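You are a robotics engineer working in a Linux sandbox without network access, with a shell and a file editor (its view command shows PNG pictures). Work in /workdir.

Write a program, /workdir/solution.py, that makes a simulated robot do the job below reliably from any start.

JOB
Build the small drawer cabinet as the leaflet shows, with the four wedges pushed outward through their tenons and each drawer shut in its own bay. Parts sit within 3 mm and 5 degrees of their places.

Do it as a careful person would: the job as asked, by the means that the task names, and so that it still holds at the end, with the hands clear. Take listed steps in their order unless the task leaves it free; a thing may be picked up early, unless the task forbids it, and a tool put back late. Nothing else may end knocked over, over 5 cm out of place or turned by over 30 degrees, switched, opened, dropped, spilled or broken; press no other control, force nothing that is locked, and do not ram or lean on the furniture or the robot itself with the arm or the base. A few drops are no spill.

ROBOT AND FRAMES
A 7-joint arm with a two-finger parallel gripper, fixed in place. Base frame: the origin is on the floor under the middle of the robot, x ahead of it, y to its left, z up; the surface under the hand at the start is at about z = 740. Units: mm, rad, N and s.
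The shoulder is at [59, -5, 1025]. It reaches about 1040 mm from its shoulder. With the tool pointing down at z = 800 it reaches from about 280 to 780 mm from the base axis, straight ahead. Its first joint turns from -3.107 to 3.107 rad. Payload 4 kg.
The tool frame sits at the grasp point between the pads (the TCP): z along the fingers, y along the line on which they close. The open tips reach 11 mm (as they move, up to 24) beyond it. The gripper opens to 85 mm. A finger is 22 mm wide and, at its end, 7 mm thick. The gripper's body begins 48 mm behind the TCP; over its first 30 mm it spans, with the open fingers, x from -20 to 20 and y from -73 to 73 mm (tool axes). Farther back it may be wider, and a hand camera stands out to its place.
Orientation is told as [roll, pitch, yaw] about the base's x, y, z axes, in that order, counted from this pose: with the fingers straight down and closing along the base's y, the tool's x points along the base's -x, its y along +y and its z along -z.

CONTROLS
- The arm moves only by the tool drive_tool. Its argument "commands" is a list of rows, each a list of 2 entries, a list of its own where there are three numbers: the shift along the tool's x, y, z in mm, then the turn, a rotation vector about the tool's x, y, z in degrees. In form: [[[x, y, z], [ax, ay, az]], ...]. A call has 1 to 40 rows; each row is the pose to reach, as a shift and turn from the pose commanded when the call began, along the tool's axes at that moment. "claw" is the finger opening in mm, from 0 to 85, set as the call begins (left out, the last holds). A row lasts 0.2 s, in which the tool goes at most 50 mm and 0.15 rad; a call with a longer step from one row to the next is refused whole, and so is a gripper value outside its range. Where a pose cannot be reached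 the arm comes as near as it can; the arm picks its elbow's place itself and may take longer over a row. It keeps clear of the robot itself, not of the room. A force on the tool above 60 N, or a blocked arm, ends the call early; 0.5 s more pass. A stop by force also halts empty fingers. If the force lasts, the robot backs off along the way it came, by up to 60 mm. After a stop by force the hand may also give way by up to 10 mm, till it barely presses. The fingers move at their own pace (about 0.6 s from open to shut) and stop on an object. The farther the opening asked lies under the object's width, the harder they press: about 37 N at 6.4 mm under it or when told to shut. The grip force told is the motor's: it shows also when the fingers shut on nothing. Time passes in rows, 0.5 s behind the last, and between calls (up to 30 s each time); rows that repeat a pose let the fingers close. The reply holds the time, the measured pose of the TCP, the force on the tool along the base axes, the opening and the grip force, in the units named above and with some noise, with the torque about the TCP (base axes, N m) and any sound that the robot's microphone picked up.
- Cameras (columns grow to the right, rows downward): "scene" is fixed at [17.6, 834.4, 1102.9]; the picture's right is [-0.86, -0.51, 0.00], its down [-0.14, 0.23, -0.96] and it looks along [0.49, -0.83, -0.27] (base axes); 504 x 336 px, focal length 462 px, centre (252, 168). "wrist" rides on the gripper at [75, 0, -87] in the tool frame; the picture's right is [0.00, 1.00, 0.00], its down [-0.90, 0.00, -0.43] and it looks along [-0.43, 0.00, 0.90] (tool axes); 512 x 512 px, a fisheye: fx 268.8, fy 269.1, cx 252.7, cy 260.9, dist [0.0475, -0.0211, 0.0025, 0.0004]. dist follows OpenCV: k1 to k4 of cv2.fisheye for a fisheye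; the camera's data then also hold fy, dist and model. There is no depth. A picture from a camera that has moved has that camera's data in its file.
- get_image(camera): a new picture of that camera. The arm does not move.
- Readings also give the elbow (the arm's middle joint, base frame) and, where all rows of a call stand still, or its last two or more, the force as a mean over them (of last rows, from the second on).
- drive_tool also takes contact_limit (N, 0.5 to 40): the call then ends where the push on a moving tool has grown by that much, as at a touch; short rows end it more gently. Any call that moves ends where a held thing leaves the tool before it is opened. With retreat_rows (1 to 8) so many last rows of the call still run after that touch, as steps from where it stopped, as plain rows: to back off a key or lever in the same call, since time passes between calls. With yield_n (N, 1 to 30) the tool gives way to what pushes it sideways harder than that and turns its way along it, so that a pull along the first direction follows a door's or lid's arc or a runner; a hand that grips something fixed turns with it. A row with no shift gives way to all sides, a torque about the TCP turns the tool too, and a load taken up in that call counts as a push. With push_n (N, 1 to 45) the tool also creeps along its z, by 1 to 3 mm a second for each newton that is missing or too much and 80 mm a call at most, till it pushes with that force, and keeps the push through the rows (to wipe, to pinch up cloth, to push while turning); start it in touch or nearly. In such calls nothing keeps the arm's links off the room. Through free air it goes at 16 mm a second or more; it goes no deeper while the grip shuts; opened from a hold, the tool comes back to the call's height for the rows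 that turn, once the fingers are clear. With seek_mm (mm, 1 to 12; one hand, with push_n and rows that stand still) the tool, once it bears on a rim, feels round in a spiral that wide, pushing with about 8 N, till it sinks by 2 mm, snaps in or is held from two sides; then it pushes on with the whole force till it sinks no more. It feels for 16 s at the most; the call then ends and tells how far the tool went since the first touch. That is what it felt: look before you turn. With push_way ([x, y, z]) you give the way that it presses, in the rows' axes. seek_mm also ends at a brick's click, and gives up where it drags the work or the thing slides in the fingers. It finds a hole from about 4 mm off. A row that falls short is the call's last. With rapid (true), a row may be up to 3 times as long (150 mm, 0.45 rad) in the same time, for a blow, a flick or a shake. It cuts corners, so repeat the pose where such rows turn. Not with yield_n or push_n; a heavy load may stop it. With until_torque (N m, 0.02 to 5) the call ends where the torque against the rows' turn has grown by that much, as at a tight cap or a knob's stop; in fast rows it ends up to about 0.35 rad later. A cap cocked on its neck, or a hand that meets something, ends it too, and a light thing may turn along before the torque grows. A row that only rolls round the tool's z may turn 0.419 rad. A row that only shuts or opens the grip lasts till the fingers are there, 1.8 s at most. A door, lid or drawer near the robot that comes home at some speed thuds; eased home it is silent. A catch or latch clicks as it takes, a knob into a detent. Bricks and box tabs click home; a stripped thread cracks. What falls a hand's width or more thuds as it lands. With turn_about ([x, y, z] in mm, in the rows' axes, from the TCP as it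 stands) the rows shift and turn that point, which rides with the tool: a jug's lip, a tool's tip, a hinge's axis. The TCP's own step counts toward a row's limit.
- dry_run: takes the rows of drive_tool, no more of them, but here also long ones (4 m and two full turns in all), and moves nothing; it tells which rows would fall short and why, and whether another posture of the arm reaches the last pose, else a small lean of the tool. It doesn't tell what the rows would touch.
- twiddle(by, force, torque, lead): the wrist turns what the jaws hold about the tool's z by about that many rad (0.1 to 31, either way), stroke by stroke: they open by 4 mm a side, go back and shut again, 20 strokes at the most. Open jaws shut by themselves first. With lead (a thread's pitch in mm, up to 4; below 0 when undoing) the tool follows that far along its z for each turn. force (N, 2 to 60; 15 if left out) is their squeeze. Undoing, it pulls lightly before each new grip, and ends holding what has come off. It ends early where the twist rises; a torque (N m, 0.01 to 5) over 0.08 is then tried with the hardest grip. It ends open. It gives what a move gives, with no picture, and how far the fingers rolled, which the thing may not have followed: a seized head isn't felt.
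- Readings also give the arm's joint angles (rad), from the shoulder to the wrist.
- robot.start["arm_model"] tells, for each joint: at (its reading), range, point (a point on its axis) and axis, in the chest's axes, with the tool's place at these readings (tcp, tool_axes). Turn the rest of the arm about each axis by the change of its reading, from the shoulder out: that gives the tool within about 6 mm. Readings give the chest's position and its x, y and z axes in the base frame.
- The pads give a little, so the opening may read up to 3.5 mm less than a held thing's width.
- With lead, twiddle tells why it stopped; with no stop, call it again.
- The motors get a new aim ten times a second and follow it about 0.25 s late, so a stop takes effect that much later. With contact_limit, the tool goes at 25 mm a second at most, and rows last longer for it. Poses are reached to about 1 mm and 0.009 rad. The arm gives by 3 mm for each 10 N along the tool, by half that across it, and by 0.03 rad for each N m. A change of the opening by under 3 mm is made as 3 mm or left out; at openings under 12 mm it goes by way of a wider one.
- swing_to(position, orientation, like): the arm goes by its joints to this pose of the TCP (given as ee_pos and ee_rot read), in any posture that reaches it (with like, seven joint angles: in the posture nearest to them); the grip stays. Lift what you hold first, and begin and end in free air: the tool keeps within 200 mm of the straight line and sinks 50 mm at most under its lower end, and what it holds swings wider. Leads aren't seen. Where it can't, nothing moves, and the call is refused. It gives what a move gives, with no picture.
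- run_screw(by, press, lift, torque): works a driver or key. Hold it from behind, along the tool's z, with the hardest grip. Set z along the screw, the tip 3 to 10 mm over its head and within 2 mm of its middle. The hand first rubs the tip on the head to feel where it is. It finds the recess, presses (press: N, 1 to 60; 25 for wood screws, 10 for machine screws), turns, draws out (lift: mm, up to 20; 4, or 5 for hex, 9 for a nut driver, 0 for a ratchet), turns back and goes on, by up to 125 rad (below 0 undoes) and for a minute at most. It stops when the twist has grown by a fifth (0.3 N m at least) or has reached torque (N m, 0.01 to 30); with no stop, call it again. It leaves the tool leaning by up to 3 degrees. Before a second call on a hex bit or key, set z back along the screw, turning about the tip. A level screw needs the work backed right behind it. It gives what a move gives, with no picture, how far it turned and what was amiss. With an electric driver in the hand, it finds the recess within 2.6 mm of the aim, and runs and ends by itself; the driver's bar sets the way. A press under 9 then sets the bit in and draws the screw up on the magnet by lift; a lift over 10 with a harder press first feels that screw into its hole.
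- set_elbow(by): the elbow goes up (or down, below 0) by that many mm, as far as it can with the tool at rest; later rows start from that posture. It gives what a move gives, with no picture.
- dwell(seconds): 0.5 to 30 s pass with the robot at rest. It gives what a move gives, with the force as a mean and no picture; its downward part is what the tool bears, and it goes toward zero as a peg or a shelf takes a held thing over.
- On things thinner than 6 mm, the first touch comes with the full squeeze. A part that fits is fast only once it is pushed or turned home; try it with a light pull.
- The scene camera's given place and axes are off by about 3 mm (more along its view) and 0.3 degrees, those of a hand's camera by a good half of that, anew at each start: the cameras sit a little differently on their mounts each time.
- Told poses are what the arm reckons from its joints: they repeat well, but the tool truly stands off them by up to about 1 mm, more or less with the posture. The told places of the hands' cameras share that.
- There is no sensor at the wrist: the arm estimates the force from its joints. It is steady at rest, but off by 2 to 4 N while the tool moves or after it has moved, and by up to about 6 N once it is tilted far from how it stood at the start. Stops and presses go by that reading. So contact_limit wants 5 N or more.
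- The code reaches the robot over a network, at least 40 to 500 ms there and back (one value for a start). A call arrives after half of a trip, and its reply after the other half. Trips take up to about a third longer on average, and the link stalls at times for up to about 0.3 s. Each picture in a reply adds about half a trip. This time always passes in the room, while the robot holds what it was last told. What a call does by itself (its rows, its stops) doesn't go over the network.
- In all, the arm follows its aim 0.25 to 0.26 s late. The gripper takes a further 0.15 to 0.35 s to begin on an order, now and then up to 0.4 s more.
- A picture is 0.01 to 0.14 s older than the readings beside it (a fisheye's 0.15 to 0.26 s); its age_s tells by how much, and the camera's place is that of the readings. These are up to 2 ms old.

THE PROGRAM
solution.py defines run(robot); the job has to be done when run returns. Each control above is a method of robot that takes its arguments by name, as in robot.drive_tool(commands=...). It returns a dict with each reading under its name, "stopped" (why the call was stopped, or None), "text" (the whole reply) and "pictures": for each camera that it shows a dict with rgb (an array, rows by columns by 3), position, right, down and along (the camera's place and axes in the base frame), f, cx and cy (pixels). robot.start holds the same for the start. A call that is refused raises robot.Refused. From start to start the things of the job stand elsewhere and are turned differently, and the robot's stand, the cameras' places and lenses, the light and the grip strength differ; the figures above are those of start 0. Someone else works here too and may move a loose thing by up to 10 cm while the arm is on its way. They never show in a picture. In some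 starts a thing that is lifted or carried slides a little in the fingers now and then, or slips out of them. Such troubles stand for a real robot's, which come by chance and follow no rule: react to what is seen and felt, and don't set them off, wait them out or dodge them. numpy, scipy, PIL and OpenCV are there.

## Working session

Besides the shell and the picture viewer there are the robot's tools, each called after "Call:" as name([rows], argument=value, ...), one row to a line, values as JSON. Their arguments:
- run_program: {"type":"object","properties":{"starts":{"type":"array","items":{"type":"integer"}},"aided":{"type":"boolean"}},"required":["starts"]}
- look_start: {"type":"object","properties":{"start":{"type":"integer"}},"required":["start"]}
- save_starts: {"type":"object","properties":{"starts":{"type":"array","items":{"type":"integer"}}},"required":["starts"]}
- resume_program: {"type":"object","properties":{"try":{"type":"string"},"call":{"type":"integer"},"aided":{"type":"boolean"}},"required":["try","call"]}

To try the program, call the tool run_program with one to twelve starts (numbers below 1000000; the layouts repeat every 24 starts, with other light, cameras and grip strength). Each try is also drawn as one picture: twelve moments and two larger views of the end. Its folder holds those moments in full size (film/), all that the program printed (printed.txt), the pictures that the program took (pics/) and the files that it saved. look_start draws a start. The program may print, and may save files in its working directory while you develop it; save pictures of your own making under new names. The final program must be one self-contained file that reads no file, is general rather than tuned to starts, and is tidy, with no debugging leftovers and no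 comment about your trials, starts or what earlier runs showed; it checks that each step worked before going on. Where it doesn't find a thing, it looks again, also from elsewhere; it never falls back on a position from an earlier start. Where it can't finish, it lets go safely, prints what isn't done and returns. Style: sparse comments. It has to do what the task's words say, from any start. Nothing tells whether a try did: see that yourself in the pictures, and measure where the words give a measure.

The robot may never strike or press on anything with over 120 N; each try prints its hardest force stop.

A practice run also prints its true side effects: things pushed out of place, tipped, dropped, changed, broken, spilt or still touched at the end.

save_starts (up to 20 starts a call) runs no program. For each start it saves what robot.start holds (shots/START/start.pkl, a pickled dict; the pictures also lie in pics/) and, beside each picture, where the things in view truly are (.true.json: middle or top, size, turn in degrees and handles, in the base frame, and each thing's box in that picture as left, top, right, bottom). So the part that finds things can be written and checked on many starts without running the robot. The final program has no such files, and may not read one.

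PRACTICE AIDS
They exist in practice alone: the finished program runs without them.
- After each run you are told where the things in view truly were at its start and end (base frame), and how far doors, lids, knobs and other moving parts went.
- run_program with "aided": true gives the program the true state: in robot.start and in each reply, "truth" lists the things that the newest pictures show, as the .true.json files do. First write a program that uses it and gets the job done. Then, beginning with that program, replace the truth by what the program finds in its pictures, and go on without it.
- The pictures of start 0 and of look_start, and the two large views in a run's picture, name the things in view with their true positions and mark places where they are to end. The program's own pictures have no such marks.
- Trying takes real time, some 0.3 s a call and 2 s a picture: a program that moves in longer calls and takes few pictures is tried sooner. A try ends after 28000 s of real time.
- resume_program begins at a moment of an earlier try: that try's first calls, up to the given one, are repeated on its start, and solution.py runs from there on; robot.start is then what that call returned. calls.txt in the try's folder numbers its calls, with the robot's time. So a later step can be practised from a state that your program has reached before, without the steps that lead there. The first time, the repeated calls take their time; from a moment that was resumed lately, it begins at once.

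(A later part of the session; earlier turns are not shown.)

```bash
cd /workdir && cat src/f_hand.py
```

```text
# ---------------------------------------------------------------- looking and handling

CLOUD = Shape((-130, 130, -130, 130, 0, 60))


class Worker:
    """Moves about, keeps the layout up to date, and takes and sets down things."""

    def __init__(self, robot):
        self.arm = Arm(robot)
        self.chain, self.layout = self.arm.chain, Layout(self.arm.chain)
        self.finder = self.held = self.grip = self.gripped = self.hold = self.feet = None
        self.droop = 0.0

    def planner(self, opening=None):
        gaps = {round(min(self.arm.gap, 85))} | ({round(opening)} if opening is not None else set())
        body = [gripper_balls(gap) for gap in gaps]
        if not self.held:
            return Planner(self.chain, self.layout.solids(), np.vstack(body), 45)
        for droop in {0, self.droop / 2, self.droop}:
            body.append(moved_balls(self.hold @ frame(-droop * self.grip.up), self.held.shape.balls()))
        return Planner(self.chain, self.layout.solids(self.held), np.vstack(body), 32, self.layout.hazard)

    def reach(self, T, then=(), opening=None, easy=False):
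        """Goes to a pose if there is a way."""
        self.arm.raise_elbow()
        poses = self.planner(opening).route(self.arm.q, self.arm.aim, T, then, easy)
        if poses is None:
            return False
        arrived = self.arm.glide(poses, **({} if opening is None else {'claw': float(opening)}))
        if self.arm.reply['stopped']:
            raise Trouble('the arm was stopped on its way')
        self.arm.settle()
        return arrived

    def unwind(self, goal=None):
        """Takes the hand high up, and the arm back to its usual posture, from where a goal is easy to reach."""
        def over(T, radius):
            azimuth, (heading, tilt) = np.clip(self.chain.polar(T[:3, 3])[1], -0.5, 0.9), tool_state(T)[3:]
            return tool_pose(*self.chain.place(radius, azimuth), 1190 if self.held else 1130, heading, tilt / 3)

        arm = self.arm
        for radius in (440, 520, 370):
            high, planner = over(arm.aim, radius), self.planner()
            poses = planner.route(arm.q, arm.aim, high) or planner.route(None, arm.aim, high)
            if poses and arm.glide(poses):
                usual = high if self.held else self.lookout(self.chain.polar(high[:3, 3])[1], radius, 1130, 0)
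                with contextlib.suppress(arm.robot.Refused):
                    return arm.swing(usual if goal is None else over(goal, radius))

    def go(self, T, then=(), opening=None):
        if not self.reach(T, then, opening):
            note('no route', pose(T), self.arm.q)  # dbg
            self.unwind(T)
            if not self.reach(T, then, opening):
                self.layout.barred.append(T)
                raise Trouble('the arm finds no way')

    def lookout(self, azimuth, radius, height, tilt):
        return tool_pose(*self.chain.place(radius, azimuth), height, azimuth, np.radians(tilt))

    def scan(self, xs, radius, height, tilt):
        """Pictures from above, in the directions of these places along the table."""
        views = []
        for x in xs:
            azimuth = min(1.25, self.chain.polar(apply(self.layout.room, (x, 0, 0)))[1])
            if self.reach(self.lookout(azimuth, radius, height, tilt), opening=0):
                views.append(self.arm.look())
        return views

    def outlooks(self, thing, distance, earlier, across, side):
        """Poses from where a thing shows well, the best first."""
        planner, cover = self.planner(), self.layout.cover(thing, self.held)
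        points = apply(thing.T, grid(*np.linspace(thing.shape.lo + 3, thing.shape.hi - 3, 3).T))
        centre, azimuth, options = thing.centre, self.chain.polar(thing.centre)[1], []
        for turn, tilt, scale in itertools.product(range(-150, 181, 30), (-20, 0, 20, 40, 58), (1, 1.3, 1.7)):
            T = tool_pose(0, 0, 0, azimuth + np.radians(turn), np.radians(tilt))
            T = shifted(T, centre - apply(T, (75 - 0.11 * distance * scale, 0, distance * scale - 87)))
            if self.chain.slack(T) < 8 or planner.clearance(T, 20) < 20:
                continue
            eye = (T @ self.arm.hand_eye)[:3, 3]
            shift, angle = apart(self.arm.aim, T)
            held = [(T @ self.hold, box) for box in self.held.shape.boxes] if self.held else []
            price = shift / 500 + angle / 150 + abs(turn) / 300 + abs(tilt) / 70 + 2 * scale + self.chain.strain(T)
            price += 6 * Boxes(cover + held).hide(eye, points).mean()
            price += sum(2.5 * np.exp(-(apart(view.tool, T)[1] / 60) ** 2) for view in earlier)
            if across is not None:
                price += 5 * max(0, 0.55 - abs(unit(eye - centre) @ across))
            if side is not None:
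                price += 4 * np.arccos(unit(eye - centre) @ unit(side))
            options.append((price, T))
        return [T for _, T in sorted(options, key=lambda option: option[0])]

    def watch(self, thing, distance, earlier=(), across=None, side=None):
        """A picture of a thing from near by, taken otherwise than the earlier ones."""
        for count in (5, 15):
            poses = self.outlooks(thing, distance, earlier, across, side)[:count]
            for easy, T in itertools.product((True, False), poses):
                if self.reach(T, opening=None if self.held or self.arm.gap < 32 else 0, easy=easy):
                    view = self.arm.look()
                    if self.held:
                        self.held.T = view.tool @ self.hold
                    return view
            note('no view')  # dbg
            if poses:
                self.unwind()
        raise Unseen(f'no view of the {thing.kind}')

    def peer(self, thing, distance, earlier=(), side=Z):
        """Pictures of a thing from places side by side, which show it in depth."""
        views = [self.watch(thing, distance, earlier, side=side)]
        middle = self.arm.aim
        for angle in np.radians([20, 110, 200, 290]):
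            step = views[0].camera[:3, :2] @ (np.cos(angle), np.sin(angle)) * distance / 5
            if any(self.reach(shifted(middle, offset), easy=True) for offset in (step, step + 30 * Z, step / 2)):
                views.append(self.arm.look())
        return views

    def calibrate(self):
        arm = self.arm
        arm.move(shifted(arm.aim, Z * max(0, 1090 - arm.aim[2, 3])), claw=85.0)
        arm.swing(self.lookout(np.radians(30), 400, 1120, 10))
        for azimuth in (50, 10, 70, None):
            if arm.calibrate(arm.look()):
                return
            if azimuth is None:
                raise Failure('the fingers do not show in the hand camera')
            self.go(self.lookout(np.radians(azimuth), 490, 1120, 12))

    def find_rack(self):
        arm, views = self.arm, []
        for azimuth in (30, 62, 5, 72, -25):
            self.go(self.lookout(np.radians(azimuth), 490, 1120, 12), opening=0)
            views.append(arm.look())
            self.finder = Finder(views)
            found = views[1:] and self.finder.find(views, 'kit', (frame((0, 0, TABLE)), (-400, 1000, -800, 1000)), [], 8)
            if found:
                return views, frame((*found[0].T[:2, 3], TABLE), yaw_of(found[0].T))
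        raise Trouble('the rack is nowhere to be seen')

    def collect(self, views, kinds):
        """Adds the things of these kinds that the views show, and returns the kinds that are still missing."""
        layout, missing = self.layout, []
        for kind in dict.fromkeys(kinds):
            need = kinds.count(kind)
            fits = self.finder.find(views, kind, (layout.room, (-280, 860, -240, 400)), layout.cover(), 2 * need + 1)
            layout.things += [Thing(kind, fit.T) for fit in fits[:need]]
            missing += [kind] * (need - len(fits))
        return missing

    def sweeps(self):
        """Pictures of the whole table, from one side after another."""
        views = []
        for xs, *stance in (((-120, 120, 330, 520), 660, 1050, 22), ((600, 350, 100, -150), 430, 1060, 5),
                            ((-200, 0, 220, 420, 640), 610, 1000, 45), ((680, 430, 200, -50), 590, 1010, 0)):
            views = views[-5:] + self.scan(xs, *stance)
            yield views

    def hunt(self, views, kinds):
        for views in itertools.chain([views], self.sweeps()):
            kinds = self.collect(views, kinds)
            if not kinds:
                return
        raise Trouble('not found: ' + ', '.join(kinds))

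    def survey(self):
        layout = self.layout
        views, room = self.find_rack()
        layout.furnish(room)
        layout.things = [Thing(kind, room @ T, racked=True) for kind, T in RACKED]
        layout.walls.append((room, (320, 860, 150, 470, 0, 270)))
        views += self.scan((-100, 130, 360, 600), 590, 1090, 14)
        self.hunt(views, ['plinth'])
        plinth = layout.cabinet = layout.things[-1]
        if not self.confirm(plinth):
            raise Trouble('the plinth does not show clearly')
        note('height', plinth.T[2, 3])  # dbg
        if abs(plinth.T[2, 3] - TABLE) < 2.5:
            plinth.T = level(plinth.T, room)
        self.finder.depth_doubt = 0.0
        layout.furnish(Fit(views, SHAPES['kit'], level(room, plinth.T), spread(5, 5, 0, 0, 0, 1), plinth.boxes()).T)
        layout.things = [Thing(kind, layout.room @ T, racked=True) for kind, T in RACKED] + [plinth]
        self.hunt(views, ['top', 'shelf', 'shelf', *DRAWERS, *['wedge'] * 4])
        layout.furniture += self.finder.leaflet(views, layout.room, layout.cover())
        for thing in layout.things:
            thing.unsure = thing.kind == 'wedge'
        for thing in layout.things:  # dbg
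            note(thing.kind, pose(inv(layout.room) @ thing.T), versus(thing))  # dbg

    def follow(self, thing, views, reach=6.0):
        """Measures a thing that should be about where it was. Tells whether it is."""
        size = np.linalg.norm((thing.shape.hi - thing.shape.lo)[:2])
        limits = sliding(thing.T, reach, self.finder.depth_doubt, min(8.0, 110 * reach / size))
        if thing.racked:
            limits = spread(2.5 * reach if thing.kind == 'back' else 2.5, 2.5, 0.3, 0.7, 0.7, 1.5)
        fit = Fit(views, thing.shape, thing.T, limits, self.layout.cover(thing), (0, 0, 0) if thing.racked else None)
        note('follow', thing.kind, round(fit.score, 2), fit.count, pose(inv(thing.T) @ fit.T), versus(thing, fit.T))  # dbg
        merit = fit.score + (0.12 * self.finder.marked(views, 'wedge', fit.T, []) if thing.kind == 'wedge' else 0)
        if merit > (0.33 if thing.racked or self.layout.fallen(thing) else 0.45) and fit.count > 20:
            thing.T = fit.T
            return True
        return False

    def refind(self, thing, view):
        """Looks round the place where a loose thing was."""
        area = frame((*thing.T[:2, 3], self.layout.room[2, 3])), (-220, 220, -220, 220)
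        fits = self.finder.find([view], thing.kind, area, self.layout.cover(thing))
        if fits:
            note('moved', thing.kind, pose(inv(thing.T) @ fits[0].T))  # dbg
            thing.T = fits[0].T
        return bool(fits)

    def review(self, view, *without):
        """Follows the loose things that a picture shows well."""
        for thing in self.layout.things:
            if thing.racked or thing in without or thing.shape is not SHAPES[thing.kind] or self.layout.fallen(thing):
                continue
            points = apply(thing.T, grid(*np.linspace(thing.shape.lo, thing.shape.hi, 4).T[:2], [thing.shape.hi[2] / 2]))
            if (np.linalg.norm(thing.centre - view.eye) < 330
                    and view.sees(points, Boxes(self.layout.cover(thing))).mean() > 0.9):
                thing.unsure = not self.follow(thing, [view], 4.0)
                if thing.unsure:
                    self.refind(thing, view)

    def confirm(self, thing):
        """Looks at an upright thing from near by. Tells whether its place and its front are sure."""
        views = []
        for _ in range(3):
            across = {'wedge': thing.T[:3, 0], 'plinth': thing.T[:3, 1]}.get(thing.kind)
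            view = self.watch(thing, max(150, 0.8 * thing.shape.size), views, across)
            views.append(view)
            if not self.follow(thing, [view]):
                if not thing.racked and (self.refind(thing, view) or self.refind(thing, self.watch(thing, 330, views))):
                    views = []
                elif len(views) > 1:
                    return False
                continue
            self.review(view, thing)
            if thing.kind not in MARKS and thing.kind != 'wedge':
                return True
            fit = self.finder.prove(views, thing.kind, thing.T, self.layout.cover(thing), 4.0)
            note('inspect', thing.kind, round(fit.score, 2), round(fit.lead, 2), versus(thing, fit.T))  # dbg
            if fit.merit > 0.47 and fit.lead > 0.07:
                thing.T = fit.T
                return True
        return False

    def inspect(self, thing):
        """Makes sure where a thing lies, and looks for it if it is not where it was."""
        if not thing.lost and not self.layout.fallen(thing) and not self.confirm(thing):
            note('TROUBLE (gone)', thing.kind)  # dbg
            thing.lost = not self.seek(thing, upright=True)
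        if thing.lost and not self.seek(thing):
            raise Failure(f'the {thing.kind} is nowhere to be seen')
        thing.unsure = thing.lost = False

    def update(self):
        """Looks at the things that are in doubt."""
        for _ in self.layout.things:
            for thing in sorted((t for t in self.layout.things if t.unsure or t.lost), key=lambda t: not t.lost)[:1]:
                thing.unsure = False
                with contextlib.suppress(Unseen):
                    self.inspect(thing)

    def slots(self, thing):
        """The free places in the rack that a part fits in."""
        poses = [self.layout.room @ T for kind, T in RACKED if kind == thing.kind]
        return [T for T in poses if all(apart(T, other.T)[0] > 9 for other in self.layout.things if other is not thing)]

    def locate(self, thing, views, point, reach, tries, upright, passed=()):
        layout, count = self.layout, 1 if upright else None
        slots = [T for T in self.slots(thing) if np.linalg.norm((T[:3, 3] - point)[:2]) < reach]
        places = itertools.product(layout.surfaces(thing, point, reach)[:count], RESTS[thing.kind][:count])
        return self.finder.locate(views, thing.kind, places, layout.cover(thing) + list(passed), layout.solids(thing),
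                                  slots, 0 if upright else tries)

    def examine(self, thing, upright):
        """Measures a part from two or more sides. Tells whether it is there."""
        size, views = thing.shape.size, []
        if not upright: dump(self, thing, self.peer(thing, max(170, size)))  # dbg
        axes = [thing.T[:3, k] for k in np.argsort(thing.shape.hi - thing.shape.lo) if abs(thing.T[2, k]) < 0.7]
        for side in (axes[0], -axes[0], axes[-1], -axes[-1]):
            views.append(self.watch(thing, max(150, 0.9 * size), views, side=Z + 0.6 * side))
            if len(views) > 1:
                fits = self.locate(thing, views, thing.centre, size / 2 + 45, 40, upright)
                note('examine', [(round(float(f.merit), 2), round(float(f.score), 2), round(float(f.colour), 1), pose(f.T).round().tolist()) for f in fits[:2]], fits and versus(thing, fits[0].T))  # dbg
                if not fits or fits[0].merit < 0.45:
                    return False
                best, thing.T = fits[0], fits[0].T
                rival = max((fit.merit for fit in fits if apart(fit.T, best.T)[1] > 45
                             and (thing.kind != 'divider' or lean_of(fit.T, best.T[2, :3]) > 45)), default=0)
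                if best.score > 0.5 and best.merit > rival + 0.08:
                    break
        thing.racked = best.ground is None and lean_of(best.T) < 10
        return best.score > 0.4

    def seek(self, thing, upright=False):
        """Looks for a part, first near where it was. Unless upright, it may lie anyhow and on top of other things."""
        layout, passed, was = self.layout, [], thing.T
        last = frame((*thing.centre[:2], layout.room[2, 3]))

        def nearby():
            views = []
            if not upright: dump(self, thing, self.peer(thing, 260))  # dbg
            for _ in range(2 if upright else 3):
                views.append(self.watch(thing, 300, views, side=None if views else Z))
                yield views

        thing.T, thing.shape, thing.racked = last, CLOUD, False
        try:
            for views, reach in itertools.chain(((v, 240) for v in nearby()), ((v, 1200) for v in self.sweeps())):
                thing.shape = SHAPES[thing.kind]
                for fit in self.locate(thing, views, last[:3, 3], reach, 10, upright, passed)[:1]:
                    thing.T = fit.T
                    if fit.merit > 0.42:
                        if self.examine(thing, upright):
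                            was = thing.T
                            return True
                        passed += [(fit.T, box) for box in thing.shape.boxes]
                thing.T, thing.shape = last, CLOUD
        finally:
            thing.T, thing.shape = was, SHAPES[thing.kind]
        return False

    def take(self, thing, grip, squared=False):
        """Grips a thing. With squared, the fingers stand as if it were level."""
        def poses():
            T = level(thing.T, thing.T) if squared else thing.T
            return T, hand_at(T, grip, grip.away), T @ grip.T

        arm, (planned, above, G) = self.arm, poses()
        self.go(above, [G], grip.opening)
        view = arm.look()
        there = self.follow(thing, [view], 4.0)
        if not there or apart(planned, thing.T)[0] > 5:
            thing.lost = not there and self.layout.fallen(thing)
            raise Trouble(f'the {thing.kind} has moved')
        self.review(view, thing)
        if any(other.unsure for other in self.layout.things):
            raise Trouble('something has been moved')
        T, above, G = poses()
        if self.layout.pick_price(T, grip, self.layout.solids(thing), -0.5) == np.inf:
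            raise Trouble(f'something is in the way of the {thing.kind}')
        if arm.drive([above] + line(above, G, 5) + [G], contact_limit=12.0):
            reached = arm.tool
            arm.claw(0)
            note('gripped', thing.kind, 'gap', arm.gap, 'off', pose(inv(G) @ reached), 'F', arm.force)  # dbg
            if abs(arm.gap - grip.width) < 3:
                self.held, self.grip, self.droop = thing, grip, 0.0
                if not squared:
                    thing.origin = thing.T
                self.hold = self.gripped = shifted(inv(grip.T), (inv(reached) @ G)[:3, 3] * (1, 0, 1))
                self.feet = self.see_feet(arm.look()) if thing.kind == 'back' else {}
                return
        arm.claw(grip.opening)
        arm.move(above)
        thing.lost = True
        raise Trouble(f'the {thing.kind} could not be gripped')

    def lift(self):
        arm = self.arm
        height = next((h for h in (60, 40) if self.chain.slack(shifted(arm.aim, Z * h)) > 10), 25)
        low, high = shifted(arm.aim, Z * 20), shifted(arm.aim, Z * height)
        arm.glide(line(arm.aim, low, 7) + line(low, high, 15))
        self.check_grip()
        if self.held.kind == 'back' and self.see_held(arm.look()) < 0.3:
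            self.droop = 15.0
            raise Trouble('the back has slid in the fingers')

    def gripping(self):
        return self.held is not None and abs(self.arm.gap - self.grip.width) < 3

    def check_grip(self):
        if not self.gripping():
            raise Trouble(f'the {self.held.kind} has slipped out')

    def see_feet(self, view):
        """For each lower corner of the held back that shows: how much of an edge there is, by offset."""
        cover = self.layout.cover(self.held) + gripper_boxes(view.tool, view.gap)
        found = [Edges(view.of_hand(), foot, view.tool @ self.gripped, cover, 16) for foot in FEET]
        return {k: gaussian_filter1d(e.peaks()[0].mean(0), 1.5) for k, e in enumerate(found) if e.count > 3}

    def has_slid(self, view):
        """Whether a corner of the held back shows elsewhere than when it was gripped."""
        feet = self.see_feet(view)
        for k in feet.keys() & self.feet.keys():
            offsets = np.linspace(-16, 16, len(feet[k]))
            alike = np.correlate(feet[k], self.feet[k] * np.exp(-0.5 * (offsets / 6) ** 2), 'same')
            note('foot', k, offsets[alike.argmax()], (alike[np.abs(offsets) <= 1].max() * 100).round(1), (alike.max() * 100).round(1), offsets[self.feet[k].argmax()], self.feet[k].max().round(2), offsets[feet[k].argmax()], feet[k].max().round(2))  # dbg
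            if alike[np.abs(offsets) <= 1].max() < 0.25 * alike.max():
                return True
        return False

    def see_held(self, view, reach=9.0):
        """Measures how the held thing lies in the fingers, which leave it free only in the plane of the pads."""
        self.check_grip()
        thing, closing = self.held, np.abs(self.grip.T[:3, 1]).round()
        T, pivot = view.tool @ self.gripped, inv(self.gripped)[:3, 3]
        cover = self.layout.cover(thing) + gripper_boxes(view.tool, view.gap)

        def fitted(shifts, turn, coarse):
            limits = spread(*np.where(closing, 0.6, shifts), *np.where(closing, turn, 0.25))
            return Fit([view.of_hand()], thing.shape, T, limits, cover, pivot, coarse)

        edge_on = thing.kind in EDGE_ON and self.grip.width < 10
        if edge_on or thing.kind == 'wedge':
            fit, wide = fitted((1.2, 1.2, 0), 0, False), fitted((0, reach, 0), 0, thing.kind == 'wedge')
        else:
            fit, wide = fitted(1.2, 0.8, False), fitted(reach, 9, True)
        note('held', thing.kind, round(fit.score, 2), round(wide.score, 2), fit.count, pose(inv(T) @ fit.T), pose(inv(T) @ wide.T), versus(thing, fit.T), 'nominal', versus(thing, T))  # dbg
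        if not edge_on and wide.score > fit.score + 0.05:
            fit, self.gripped = wide, inv(view.tool) @ wide.T
        thing.T = fit.T if fit.score > 0.25 else T
        self.hold = inv(view.tool) @ thing.T
        return fit.score

    def let_go(self, way):
        arm, thing = self.arm, self.held
        thing.T, self.held = arm.tool @ self.hold, None
        arm.claw(release_opening(self.grip))
        arm.glide(line(arm.aim, shifted(arm.aim, way * 0.3), 8) + line(shifted(arm.aim, way * 0.3), shifted(arm.aim, way), 20))

    def set_down(self, T):
        """Sets the held thing down, unless it meets something on the way there. Tells whether it did."""
        arm, thing, rolled = self.arm, self.held, self.grip.up[2] < 0.5
        height = (80 if thing.kind == 'back' else 45) + self.droop
        self.go(shifted(T, Z * height) @ inv(self.hold), [T @ inv(self.hold)])
        self.check_grip()
        view = arm.look()
        if not rolled:
            self.see_held(view)
        thing.T = view.tool @ self.hold
        self.review(view, thing)
        high, low = arm.aim, shifted(T, -Z * 0.7) @ inv(self.hold)
        arm.move(shifted(low, Z * (height - 20)), 15)
        arm.drive(line(arm.aim, low, 4) + [low], contact_limit=12.0)
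        self.check_grip()
        early = (arm.tool - low)[2, 3] > (8 if thing.kind in EDGE_ON else 5) + self.droop
        if early and apart(T, thing.origin)[0] > 1:
            note('TROUBLE (early)', arm.tool[2, 3] - low[2, 3])  # dbg
            arm.move(high, 12)
            for other in self.layout.crowd(moved_balls(T, thing.shape.balls()), 110, thing, self.layout.cabinet):
                other.unsure = True
            return False
        self.let_go((hand_at(T, self.grip, self.grip.away) - T @ self.grip.T)[:3, 3])
        thing.T, thing.lost = T, rolled or early or self.droop > 0
        return True

    def carry(self, thing, grip, T):
        self.take(thing, grip)
        self.lift()
        if not self.set_down(T):
            self.set_down(thing.origin)
            raise Trouble(f'something lies where the {thing.kind} was to go')
        thing.racked = False
```

```bash
cd /workdir && cat src/a_geom.py
```

```text
"""Builds the small drawer cabinet: plinth, sides, back, dividers, shelves, top, wedges, drawers."""
import contextlib
import copy
import functools
import itertools
from collections import namedtuple

import cv2
import numpy as np
from scipy.ndimage import gaussian_filter1d
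from scipy.spatial.transform import Rotation

TABLE = 740.0
X, Y, Z = np.eye(3)
DOWN = np.diag([1.0, -1.0, -1.0])
READ_ZERO = np.diag([-1.0, 1.0, -1.0])
UPPER_ARM, FOREARM = 420.8, 314.4


# ---------------------------------------------------------------- geometry

def spin(vector):
    return Rotation.from_rotvec(vector).as_matrix()


def frame(pos=(0, 0, 0), yaw=0.0, rot=None):
    T = np.eye(4)
    T[:3, :3] = spin(Z * np.radians(yaw)) if rot is None else rot
    T[:3, 3] = pos
    return T


def inv(T):
    return frame(-T[:3, :3].T @ T[:3, 3], rot=T[:3, :3].T)


def apply(T, points):
    return np.asarray(points, float) @ T[:3, :3].T + T[:3, 3]


def shifted(T, shift):
    return frame(T[:3, 3] + shift, rot=T[:3, :3])


def nudged(T, step, pivot=(0, 0, 0)):
    """T moved by a shift and a rotation vector along its own axes, about a point of its own."""
    R = spin(step[3:6])
    return T @ frame(np.add(step[:3], pivot) - R @ pivot, rot=R)


def yaw_of(T):
    return np.degrees(np.arctan2(T[1, 0], T[0, 0]))


def level(T, ground):
    """T set level, at the height of another pose."""
    return frame((*T[:2, 3], ground[2, 3]), yaw_of(T))


def lean_of(T, up=Z):
    return np.degrees(np.arccos(np.clip(T[2, :3] @ up, -1, 1)))


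def apart(A, B, point=(0, 0, 0)):
    turn = Rotation.from_matrix(A[:3, :3].T @ B[:3, :3]).magnitude()
    return np.linalg.norm(apply(A, point) - apply(B, point)), np.degrees(turn)


def unit(v):
    return v / (np.linalg.norm(v, axis=-1, keepdims=True) + 1e-12)


def wrap(a):
    return (a + np.pi) % (2 * np.pi) - np.pi


def grid(*axes):
    return np.stack(np.meshgrid(*axes, indexing='ij'), -1).reshape(-1, len(axes)).astype(float)


def span(lo, hi, step):
    return np.linspace(lo, hi, int(np.ceil((hi - lo) / step - 1e-6)) + 1)


def corners_of(box):
    return grid(*np.reshape(box, (3, 2)))


def moved_balls(T, balls):
    return np.c_[apply(T, balls[:, :3]), balls[:, 3]]


class Boxes:
    """Oriented boxes, each given as (frame, (x0, x1, y0, y1, z0, z1))."""

    def __init__(self, items):
        limits = np.array([b for _, b in items], float).reshape(-1, 3, 2)
        frames = np.array([T for T, _ in items]).reshape(-1, 4, 4)
        self.axes = frames[:, :3, :3]
        self.half = (limits[:, :, 1] - limits[:, :, 0]) / 2
        self.mid = np.einsum('nij,nj->ni', self.axes, limits.mean(2)) + frames[:, :3, 3]

    def local(self, points, pick=slice(None)):
        return (points[None] - self.mid[pick, None]) @ self.axes[pick]

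    def distance(self, points, pick=slice(None)):
        q = np.abs(self.local(points, pick)) - self.half[pick, None]
        return np.sqrt((np.maximum(q, 0) ** 2).sum(-1)) + np.minimum(q.max(-1), 0)

    def clearance(self, balls, enough=30.0):
        """The smallest gap to balls given as rows of x, y, z, radius."""
        best = enough
        for chunk in np.array_split(balls, max(1, len(balls) // 300)):
            mid = chunk[:, :3].mean(0)
            reach = (np.linalg.norm(chunk[:, :3] - mid, axis=1) + chunk[:, 3]).max()
            pick = self.distance(mid[None])[:, 0] < reach + best
            if pick.any():
                best = min(best, (self.distance(chunk[:, :3], pick) - chunk[:, 3]).min())
        return best

    def hide(self, eye, points, grow=-0.25):
        """Which points can't be seen from the eye."""
        if not len(self.mid) or not len(points):
            return np.zeros(len(points), bool)
        origin = self.local(eye[None])
        way = self.local(points) - origin + 1e-9
        half = self.half[:, None] + grow
        a, b = (-half - origin) / way, (half - origin) / way
        enter, leave = np.minimum(a, b).max(-1), np.maximum(a, b).min(-1)
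        return ((enter < leave) & (enter < 1) & (leave > 0)).any(0)


# ---------------------------------------------------------------- the gripper

def finger_joints(gap):
    """In the tool's y, z: the pivots and ends of one finger's links, and how far its tip reaches."""
    a = np.arcsin((gap / 2 - 5.5) / 57)
    pivot, crank = np.array([12.7, -77.5]), np.array([30.6, -84.0])
    knuckle = pivot + 57 * np.array([np.sin(a), np.cos(a)])
    outer = crank + 32.5 * np.array([np.cos(0.5 - a), np.sin(0.5 - a)])
    return pivot, knuckle, knuckle + (19.5, -5), outer, crank, knuckle[1] + 45


def tip_reach(gap):
    return finger_joints(gap)[-1]


def finger_links(gap):
    """Bars of one finger: two ends in y, z, half the thickness and half the width."""
    pivot, knuckle, heel, outer, crank, tip = finger_joints(gap)
    face = gap / 2
    return [((face + 3.25, tip - 3.25), (face + 3.25, tip - 34), 3.25, 11),
            ((face + 9.5, tip - 10), (face + 9.5, tip - 42), 3.5, 7.5),
            (knuckle, pivot, 6.5, 19), (knuckle, heel, 6.5, 14), (heel, outer, 7, 14), (outer, crank, 8, 8)]


def gripper_boxes(tool, gap):
    boxes = [(tool, (-20, 20, -22, 22, -85, -50)), (tool, (-20, 20, -40, 40, -110, -74))]
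    for (a, b, r, width), side in itertools.product(finger_links(min(gap, 85)), (-1, 1)):
        y, z = np.subtract(b, a) * (side, 1)
        bar = frame((0, side * a[0], a[1]), rot=spin(X * np.arctan2(z, y)))
        boxes.append((tool @ bar, (-width, width, -r, np.hypot(y, z) + r, -r, r)))
    return boxes


@functools.lru_cache(None)
def gripper_balls(gap):
    balls = []
    for a, b, r, width in finger_links(gap):
        steps = span(0, 1, 1.7 * r / np.linalg.norm(np.subtract(b, a)))
        for t, x in grid(steps, span(r - width, width - r, 1.9 * r)):
            y, z = np.add(a, t * np.subtract(b, a))
            balls += [(x, y, z, r), (x, -y, z, r)]
    balls += [(x, y, -62, 11) for x in (-8, 8) for y in (-12, 0, 12)]
    balls += [(0, y, -85, 20) for y in (-23, 0, 23)]
    balls += [(26 * np.cos(a), 26 * np.sin(a), -115, 14) for a in np.arange(10) * np.pi / 5]
    balls += [(0, 0, -z, 42) for z in range(140, 330, 25)]
    balls += [(-45, y, -z, 12) for y in (-9, 9) for z in (94, 107, 120)]
    balls += [(x, y, z, 10) for x, z in ((74, -102), (87, -97), (80, -114), (93, -109)) for y in (-6, 6)]
    balls += [(55, 0, -120, 11)] + [(x, y, -150, 21) for x in (52, 80) for y in (-27, 0, 27)]
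    return np.array(balls, float)


# ---------------------------------------------------------------- the parts

class Shape:
    """Solid boxes and sampled edges. A pale edge is brighter on its face's side."""

    def __init__(self, *boxes, step=4.0):
        self.boxes, self.step, self.samples = list(boxes), step, np.zeros((0, 13))
        self.limits = np.array(boxes, float).reshape(-1, 3, 2)
        self.lo, self.hi = self.limits[:, :, 0].min(0), self.limits[:, :, 1].max(0)
        self.middle, self.size = (self.lo + self.hi) / 2, np.linalg.norm(self.hi - self.lo)
        self.corners = np.vstack([corners_of(box) for box in boxes])

    def edge(self, a, b, normal, pale=False):
        """Seen from outside, the face lies to the left of the way from a to b."""
        a, b = np.array(a, float), np.array(b, float)
        length = np.linalg.norm(b - a)
        count = max(4, round(length / self.step))
        along = unit(b - a)
        rest = np.r_[along, np.cross(along, normal), normal, pale]
        ends = min(1.5, length / 4) / length
        rows = [np.r_[a + t * (b - a), rest] for t in np.linspace(ends, 1 - ends, count)]
        self.samples = np.vstack([self.samples, rows])

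    def face(self, points, normal, pale=False, hole=False, skip=()):
        points = np.array(points, float)
        following = np.roll(points, -1, 0)
        forward = (np.cross(points, following).sum(0) @ normal > 0) != hole
        for k, (a, b) in enumerate(zip(points, following)):
            if k not in skip:
                self.edge(*((a, b) if forward else (b, a)), normal, pale)

    def flat(self, x0, x1, y0, y1, z, **how):
        self.face([(x0, y0, z), (x1, y0, z), (x1, y1, z), (x0, y1, z)], Z, **how)

    def prism(self, profile, x0, x1, skip=()):
        """A profile in y, z, given anticlockwise, drawn out along x."""
        for x, normal in ((x0, -X), (x1, X)):
            self.face([(x, *p) for p in profile], normal, skip=skip)
        for k, (a, b) in enumerate(zip(profile, profile[1:] + profile[:1])):
            if k not in skip:
                normal = unit(np.array([0.0, b[1] - a[1], a[0] - b[0]]))
                self.face([(x0, *a), (x1, *a), (x1, *b), (x0, *b)], normal)

    def block(self, x0, x1, y0, y1, z0, z1, skip=()):
        self.prism([(y0, z0), (y1, z0), (y1, z1), (y0, z1)], x0, x1, skip)

    @functools.lru_cache(None)
    def balls(self):
        balls = []
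        for limits in self.limits:
            r = min(6.0, np.ptp(limits, axis=1).min() / 2)
            centres = grid(*[span(lo + r, hi - r, 16) for lo, hi in limits])
            balls.append(np.c_[centres, np.full(len(centres), r)])
        return np.vstack(balls)


def joined(pieces):
    """One shape from pieces given as (shape, frame), turned by right angles only."""
    s = Shape(*[np.sort(apply(T, np.reshape(box, (3, 2)).T), 0).T.ravel() for shape, T in pieces for box in shape.boxes])
    for shape, T in pieces:
        rows = shape.samples.copy()
        rows[:, :12] = (rows[:, :12].reshape(-1, 3) @ T[:3, :3].T).reshape(-1, 12)
        rows[:, :3] += T[:3, 3]
        s.samples = np.vstack([s.samples, rows])
    return s


def plinth_shape():
    s = Shape((-125, 125, -55, 55, 0, 24))
    s.flat(-125, 125, -55, 55, 24, pale=True)
    for k in (-1, 1):
        s.flat(105 * k - 6.4, 105 * k + 6.4, -25.4, 25.4, 24, pale=True, hole=True)
        s.flat(34.5 * k - 4.9, 34.5 * k + 4.9, -38.9, 33.9, 24, pale=True, hole=True)
    return s


def side_shape(inward):
    """The origin lies between the shoulders; the grooved face looks along inward times x."""
    s = Shape((-6, 6, -45, 45, 0, 151.2), (-6, 6, -25, 25, -14, 0),
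              (-6, 6, -33, -7, 151.2, 186), (-6, 6, 7, 33, 151.2, 186), step=5)
    half = [(25, -12), (25, 0), (45, 0), (45, 151.2), (33, 151.2), (33, 184), (7, 184), (7, 151.2)]
    s.prism(half + [(-y, z) for y, z in half[::-1]], -6, 6, skip=(5, 9, 15))
    for x, y in grid((-6, 6), (-20, 20)):
        s.face([(x, y - 5.4, 162.2), (x, y + 5.4, 162.2), (x, y + 5.4, 176), (x, y - 5.4, 176)], X * x / 6, hole=True)
    for y0, y1, z0, z1 in ((-45, 33.6, 41.6, 51.4), (-45, 33.6, 96.6, 106.4), (33.6, 40.4, 0, 151.2)):
        corners = [(6 * inward, y, z) for y, z in ((y0, z0), (y1, z0), (y1, z1), (y0, z1))]
        s.face(corners, X * inward, hole=True, skip=(1, 3) if z0 else (0, 2))
    return s


def back_shape():
    s = Shape((-103.5, 103.5, -3, 3, 0, 151), step=6)
    s.block(-103.5, 103.5, -3, 3, 0.7, 150.6)
    return s


def divider_shape():
    s = Shape((-4.5, 4.5, -36, 36, 0, 49), step=3)
    s.block(-4.5, 4.5, -36, 36, 0.7, 48.3)
    return s


def shelf_shape():
    s = Shape((-103.5, 103.5, -39, 39, 0, 9), (-96, 96, -39, -33, 9, 23))
    for k in (-1, 1):
        corners = [(k * x, y, 9) for x, y in ((4.9, -33), (4.9, 33), (103.5, 33), (103.5, -39))]
        s.face(corners, Z, pale=True, skip=(1, 3))
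        s.face([(k * x, y, 7.5) for x, y in ((7, 39), (100, 39), (100, 0))], Z, pale=True, skip=(1, 2))
    s.flat(-96, 96, -39, -33, 23)
    s.face([(-96, -39, 9), (96, -39, 9), (96, -39, 23), (-96, -39, 23)], -Y, skip=(0, 2))
    s.face([(-96, -33, 9), (96, -33, 9), (96, -33, 23), (-96, -33, 23)], Y, skip=(2,))
    s.edge((-103.5, -39, 0), (103.5, -39, 0), -Y)
    return s


def top_shape():
    s = Shape((-125, 125, -55, 55, 0, 12), (-33, 33, -6, 6, 12, 44), (-22, 22, -6, 6, 44, 58))
    s.flat(-125, 125, -55, 55, 12, pale=True)
    for x, y in grid((-105, 105), (-20, 20)):
        s.flat(x - 6.4, x + 6.4, y - 13.4, y + 13.4, 12, pale=True, hole=True)
    return s


def wedge_shape():
    """The tip points along y."""
    s = Shape((-5, 5, -24, -8, 0, 14), (-5, 5, -8, 8, 0, 11.7), (-5, 5, 8, 24, 0, 8.5), step=2.5)
    s.face([(-5, 20, 9.6), (-5, -24, 16), (5, -24, 16), (5, 20, 9.6)], unit(np.array([0, 7, 48])), skip=(3,))
    s.face([(-5, -24, 0), (5, -24, 0), (5, -24, 16), (-5, -24, 16)], -Y, skip=(2,))
    s.face([(-5, 20, 0), (-5, -24, 0), (5, -24, 0), (5, 20, 0)], -Z, skip=(3,))
    s.edge((4, 24, 9), (-4, 24, 9), Z)
    s.edge((4, 24, 0.7), (-4, 24, 0.7), Y)
    for k in (-1, 1):
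        s.face([(5 * k, y, z) for y, z in ((-24, 0), (20, 0), (20, 9.6), (-24, 16))], X * k, skip=(1, 2))
    return s


def drawer_shape():
    s = Shape((-29, -25, -39, 38, 0, 40), (25, 29, -39, 38, 0, 40), (-29, 29, -39, -33, 0, 40),
              (-28, 28, 35, 39, 0, 39), (-29, 29, -39, 38, 0, 4), (-6, 6, -55, -39, 11, 23), step=3)
    s.face([(-29, 35, 40), (-29, -39, 40), (29, -39, 40), (29, 35, 40)], Z, skip=(3,))
    s.flat(-25, 25, -33, 35, 40, hole=True)
    s.face([(-29, -39, 0), (29, -39, 0), (29, 38, 0), (-29, 38, 0)], -Z)
    s.edge((27, 39, 38.6), (-27, 39, 38.6), Z)
    for k in (-1, 1):
        s.face([(29 * k, y, z) for y, z in ((-39, 0), (37, 0), (37, 40), (-39, 40))], X * k, skip=(2,))
    s.face([(x, -39, z) for x, z in ((-29, 0), (29, 0), (29, 40), (-29, 40))], -Y, skip=(2,))
    return s


def stand_shape(length, width):
    s = Shape((-length / 2, length / 2, -width / 2, width / 2, 0, 24), step=6)
    s.flat(-length / 2, length / 2, -width / 2, width / 2, 24)
    return s


def foot_shape(x):
    """The short edge under one end of the back."""
    s = Shape(*SHAPES['back'].boxes, step=0.6)
    s.edge((x, -2, 0), (x, 2, 0), X * np.sign(x))
    return s


def pads_shape():
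    """The pads of the open fingers, in the tool's frame."""
    s = Shape((-10, 10, 45, 48, -25, 8), (-10, 10, -48, -45, -25, 8), step=1)
    for k in (-1, 1):
        s.face([(11, k * y, z) for y, z in ((43.95, 8.05), (49.1, 8.05), (49.1, -25.9), (43.95, -25.9))], X)
        s.face([(x, k * 42.6, z) for x, z in ((10, 11.6), (-11, 11.45), (-11, -23))], -k * Y, skip=(2,))
    return s


DRAWERS = ('blue drawer', 'red drawer', 'yellow drawer')
SHAPES = {'plinth': plinth_shape(), 'left side': side_shape(1), 'right side': side_shape(-1), 'back': back_shape(),
          'divider': divider_shape(), 'shelf': shelf_shape(), 'top': top_shape(), 'wedge': wedge_shape(),
          'rack': stand_shape(280, 104), 'holder': stand_shape(140, 40), **dict.fromkeys(DRAWERS, drawer_shape())}
STANDS = [('rack', frame()), ('holder', frame((295, 73, 0)))]
RACKED = [('left side', frame((-117, 0, 24))), ('right side', frame((-67, 0, 24))), ('back', frame((295, 73, 6))),
          *[('divider', frame((x, 0, 10))) for x in (-15, 29, 73, 117)]]
SHAPES['kit'] = joined([(SHAPES[kind], T) for kind, T in STANDS + RACKED])
FEET = [foot_shape(x) for x in (-103.5, 103.5)]
EDGE_ON = ('back', 'divider')


def rests(kind, *rolls):
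    """The poses in which a part can rest on the plane z = 0, with its middle over the origin."""
    poses = [frame(rot=spin(np.radians(roll) * unit(axis))) for axis, roll in rolls]
    points = [apply(T, SHAPES[kind].corners) for T in poses]
    return [shifted(T, -np.r_[(p.min(0) + p.max(0))[:2] / 2, p[:, 2].min()]) for T, p in zip(poses, points)]


UPRIGHT, ON_SIDE = (Z, 0), [(Y, 90), (Y, -90)]
RESTS = {kind: rests(kind, *rolls) for kinds, rolls in (
    (('plinth', 'shelf', 'top'), [UPRIGHT]), (('left side', 'right side'), ON_SIDE), (('back',), []),
    (('divider',), [UPRIGHT, (Y, 90), (X, 90)]), (('wedge',), [UPRIGHT, *ON_SIDE, (X, 188.3)]),
    (DRAWERS, [UPRIGHT, *ON_SIDE, (X, -90), (X, 180)])) for kind in kinds}
```

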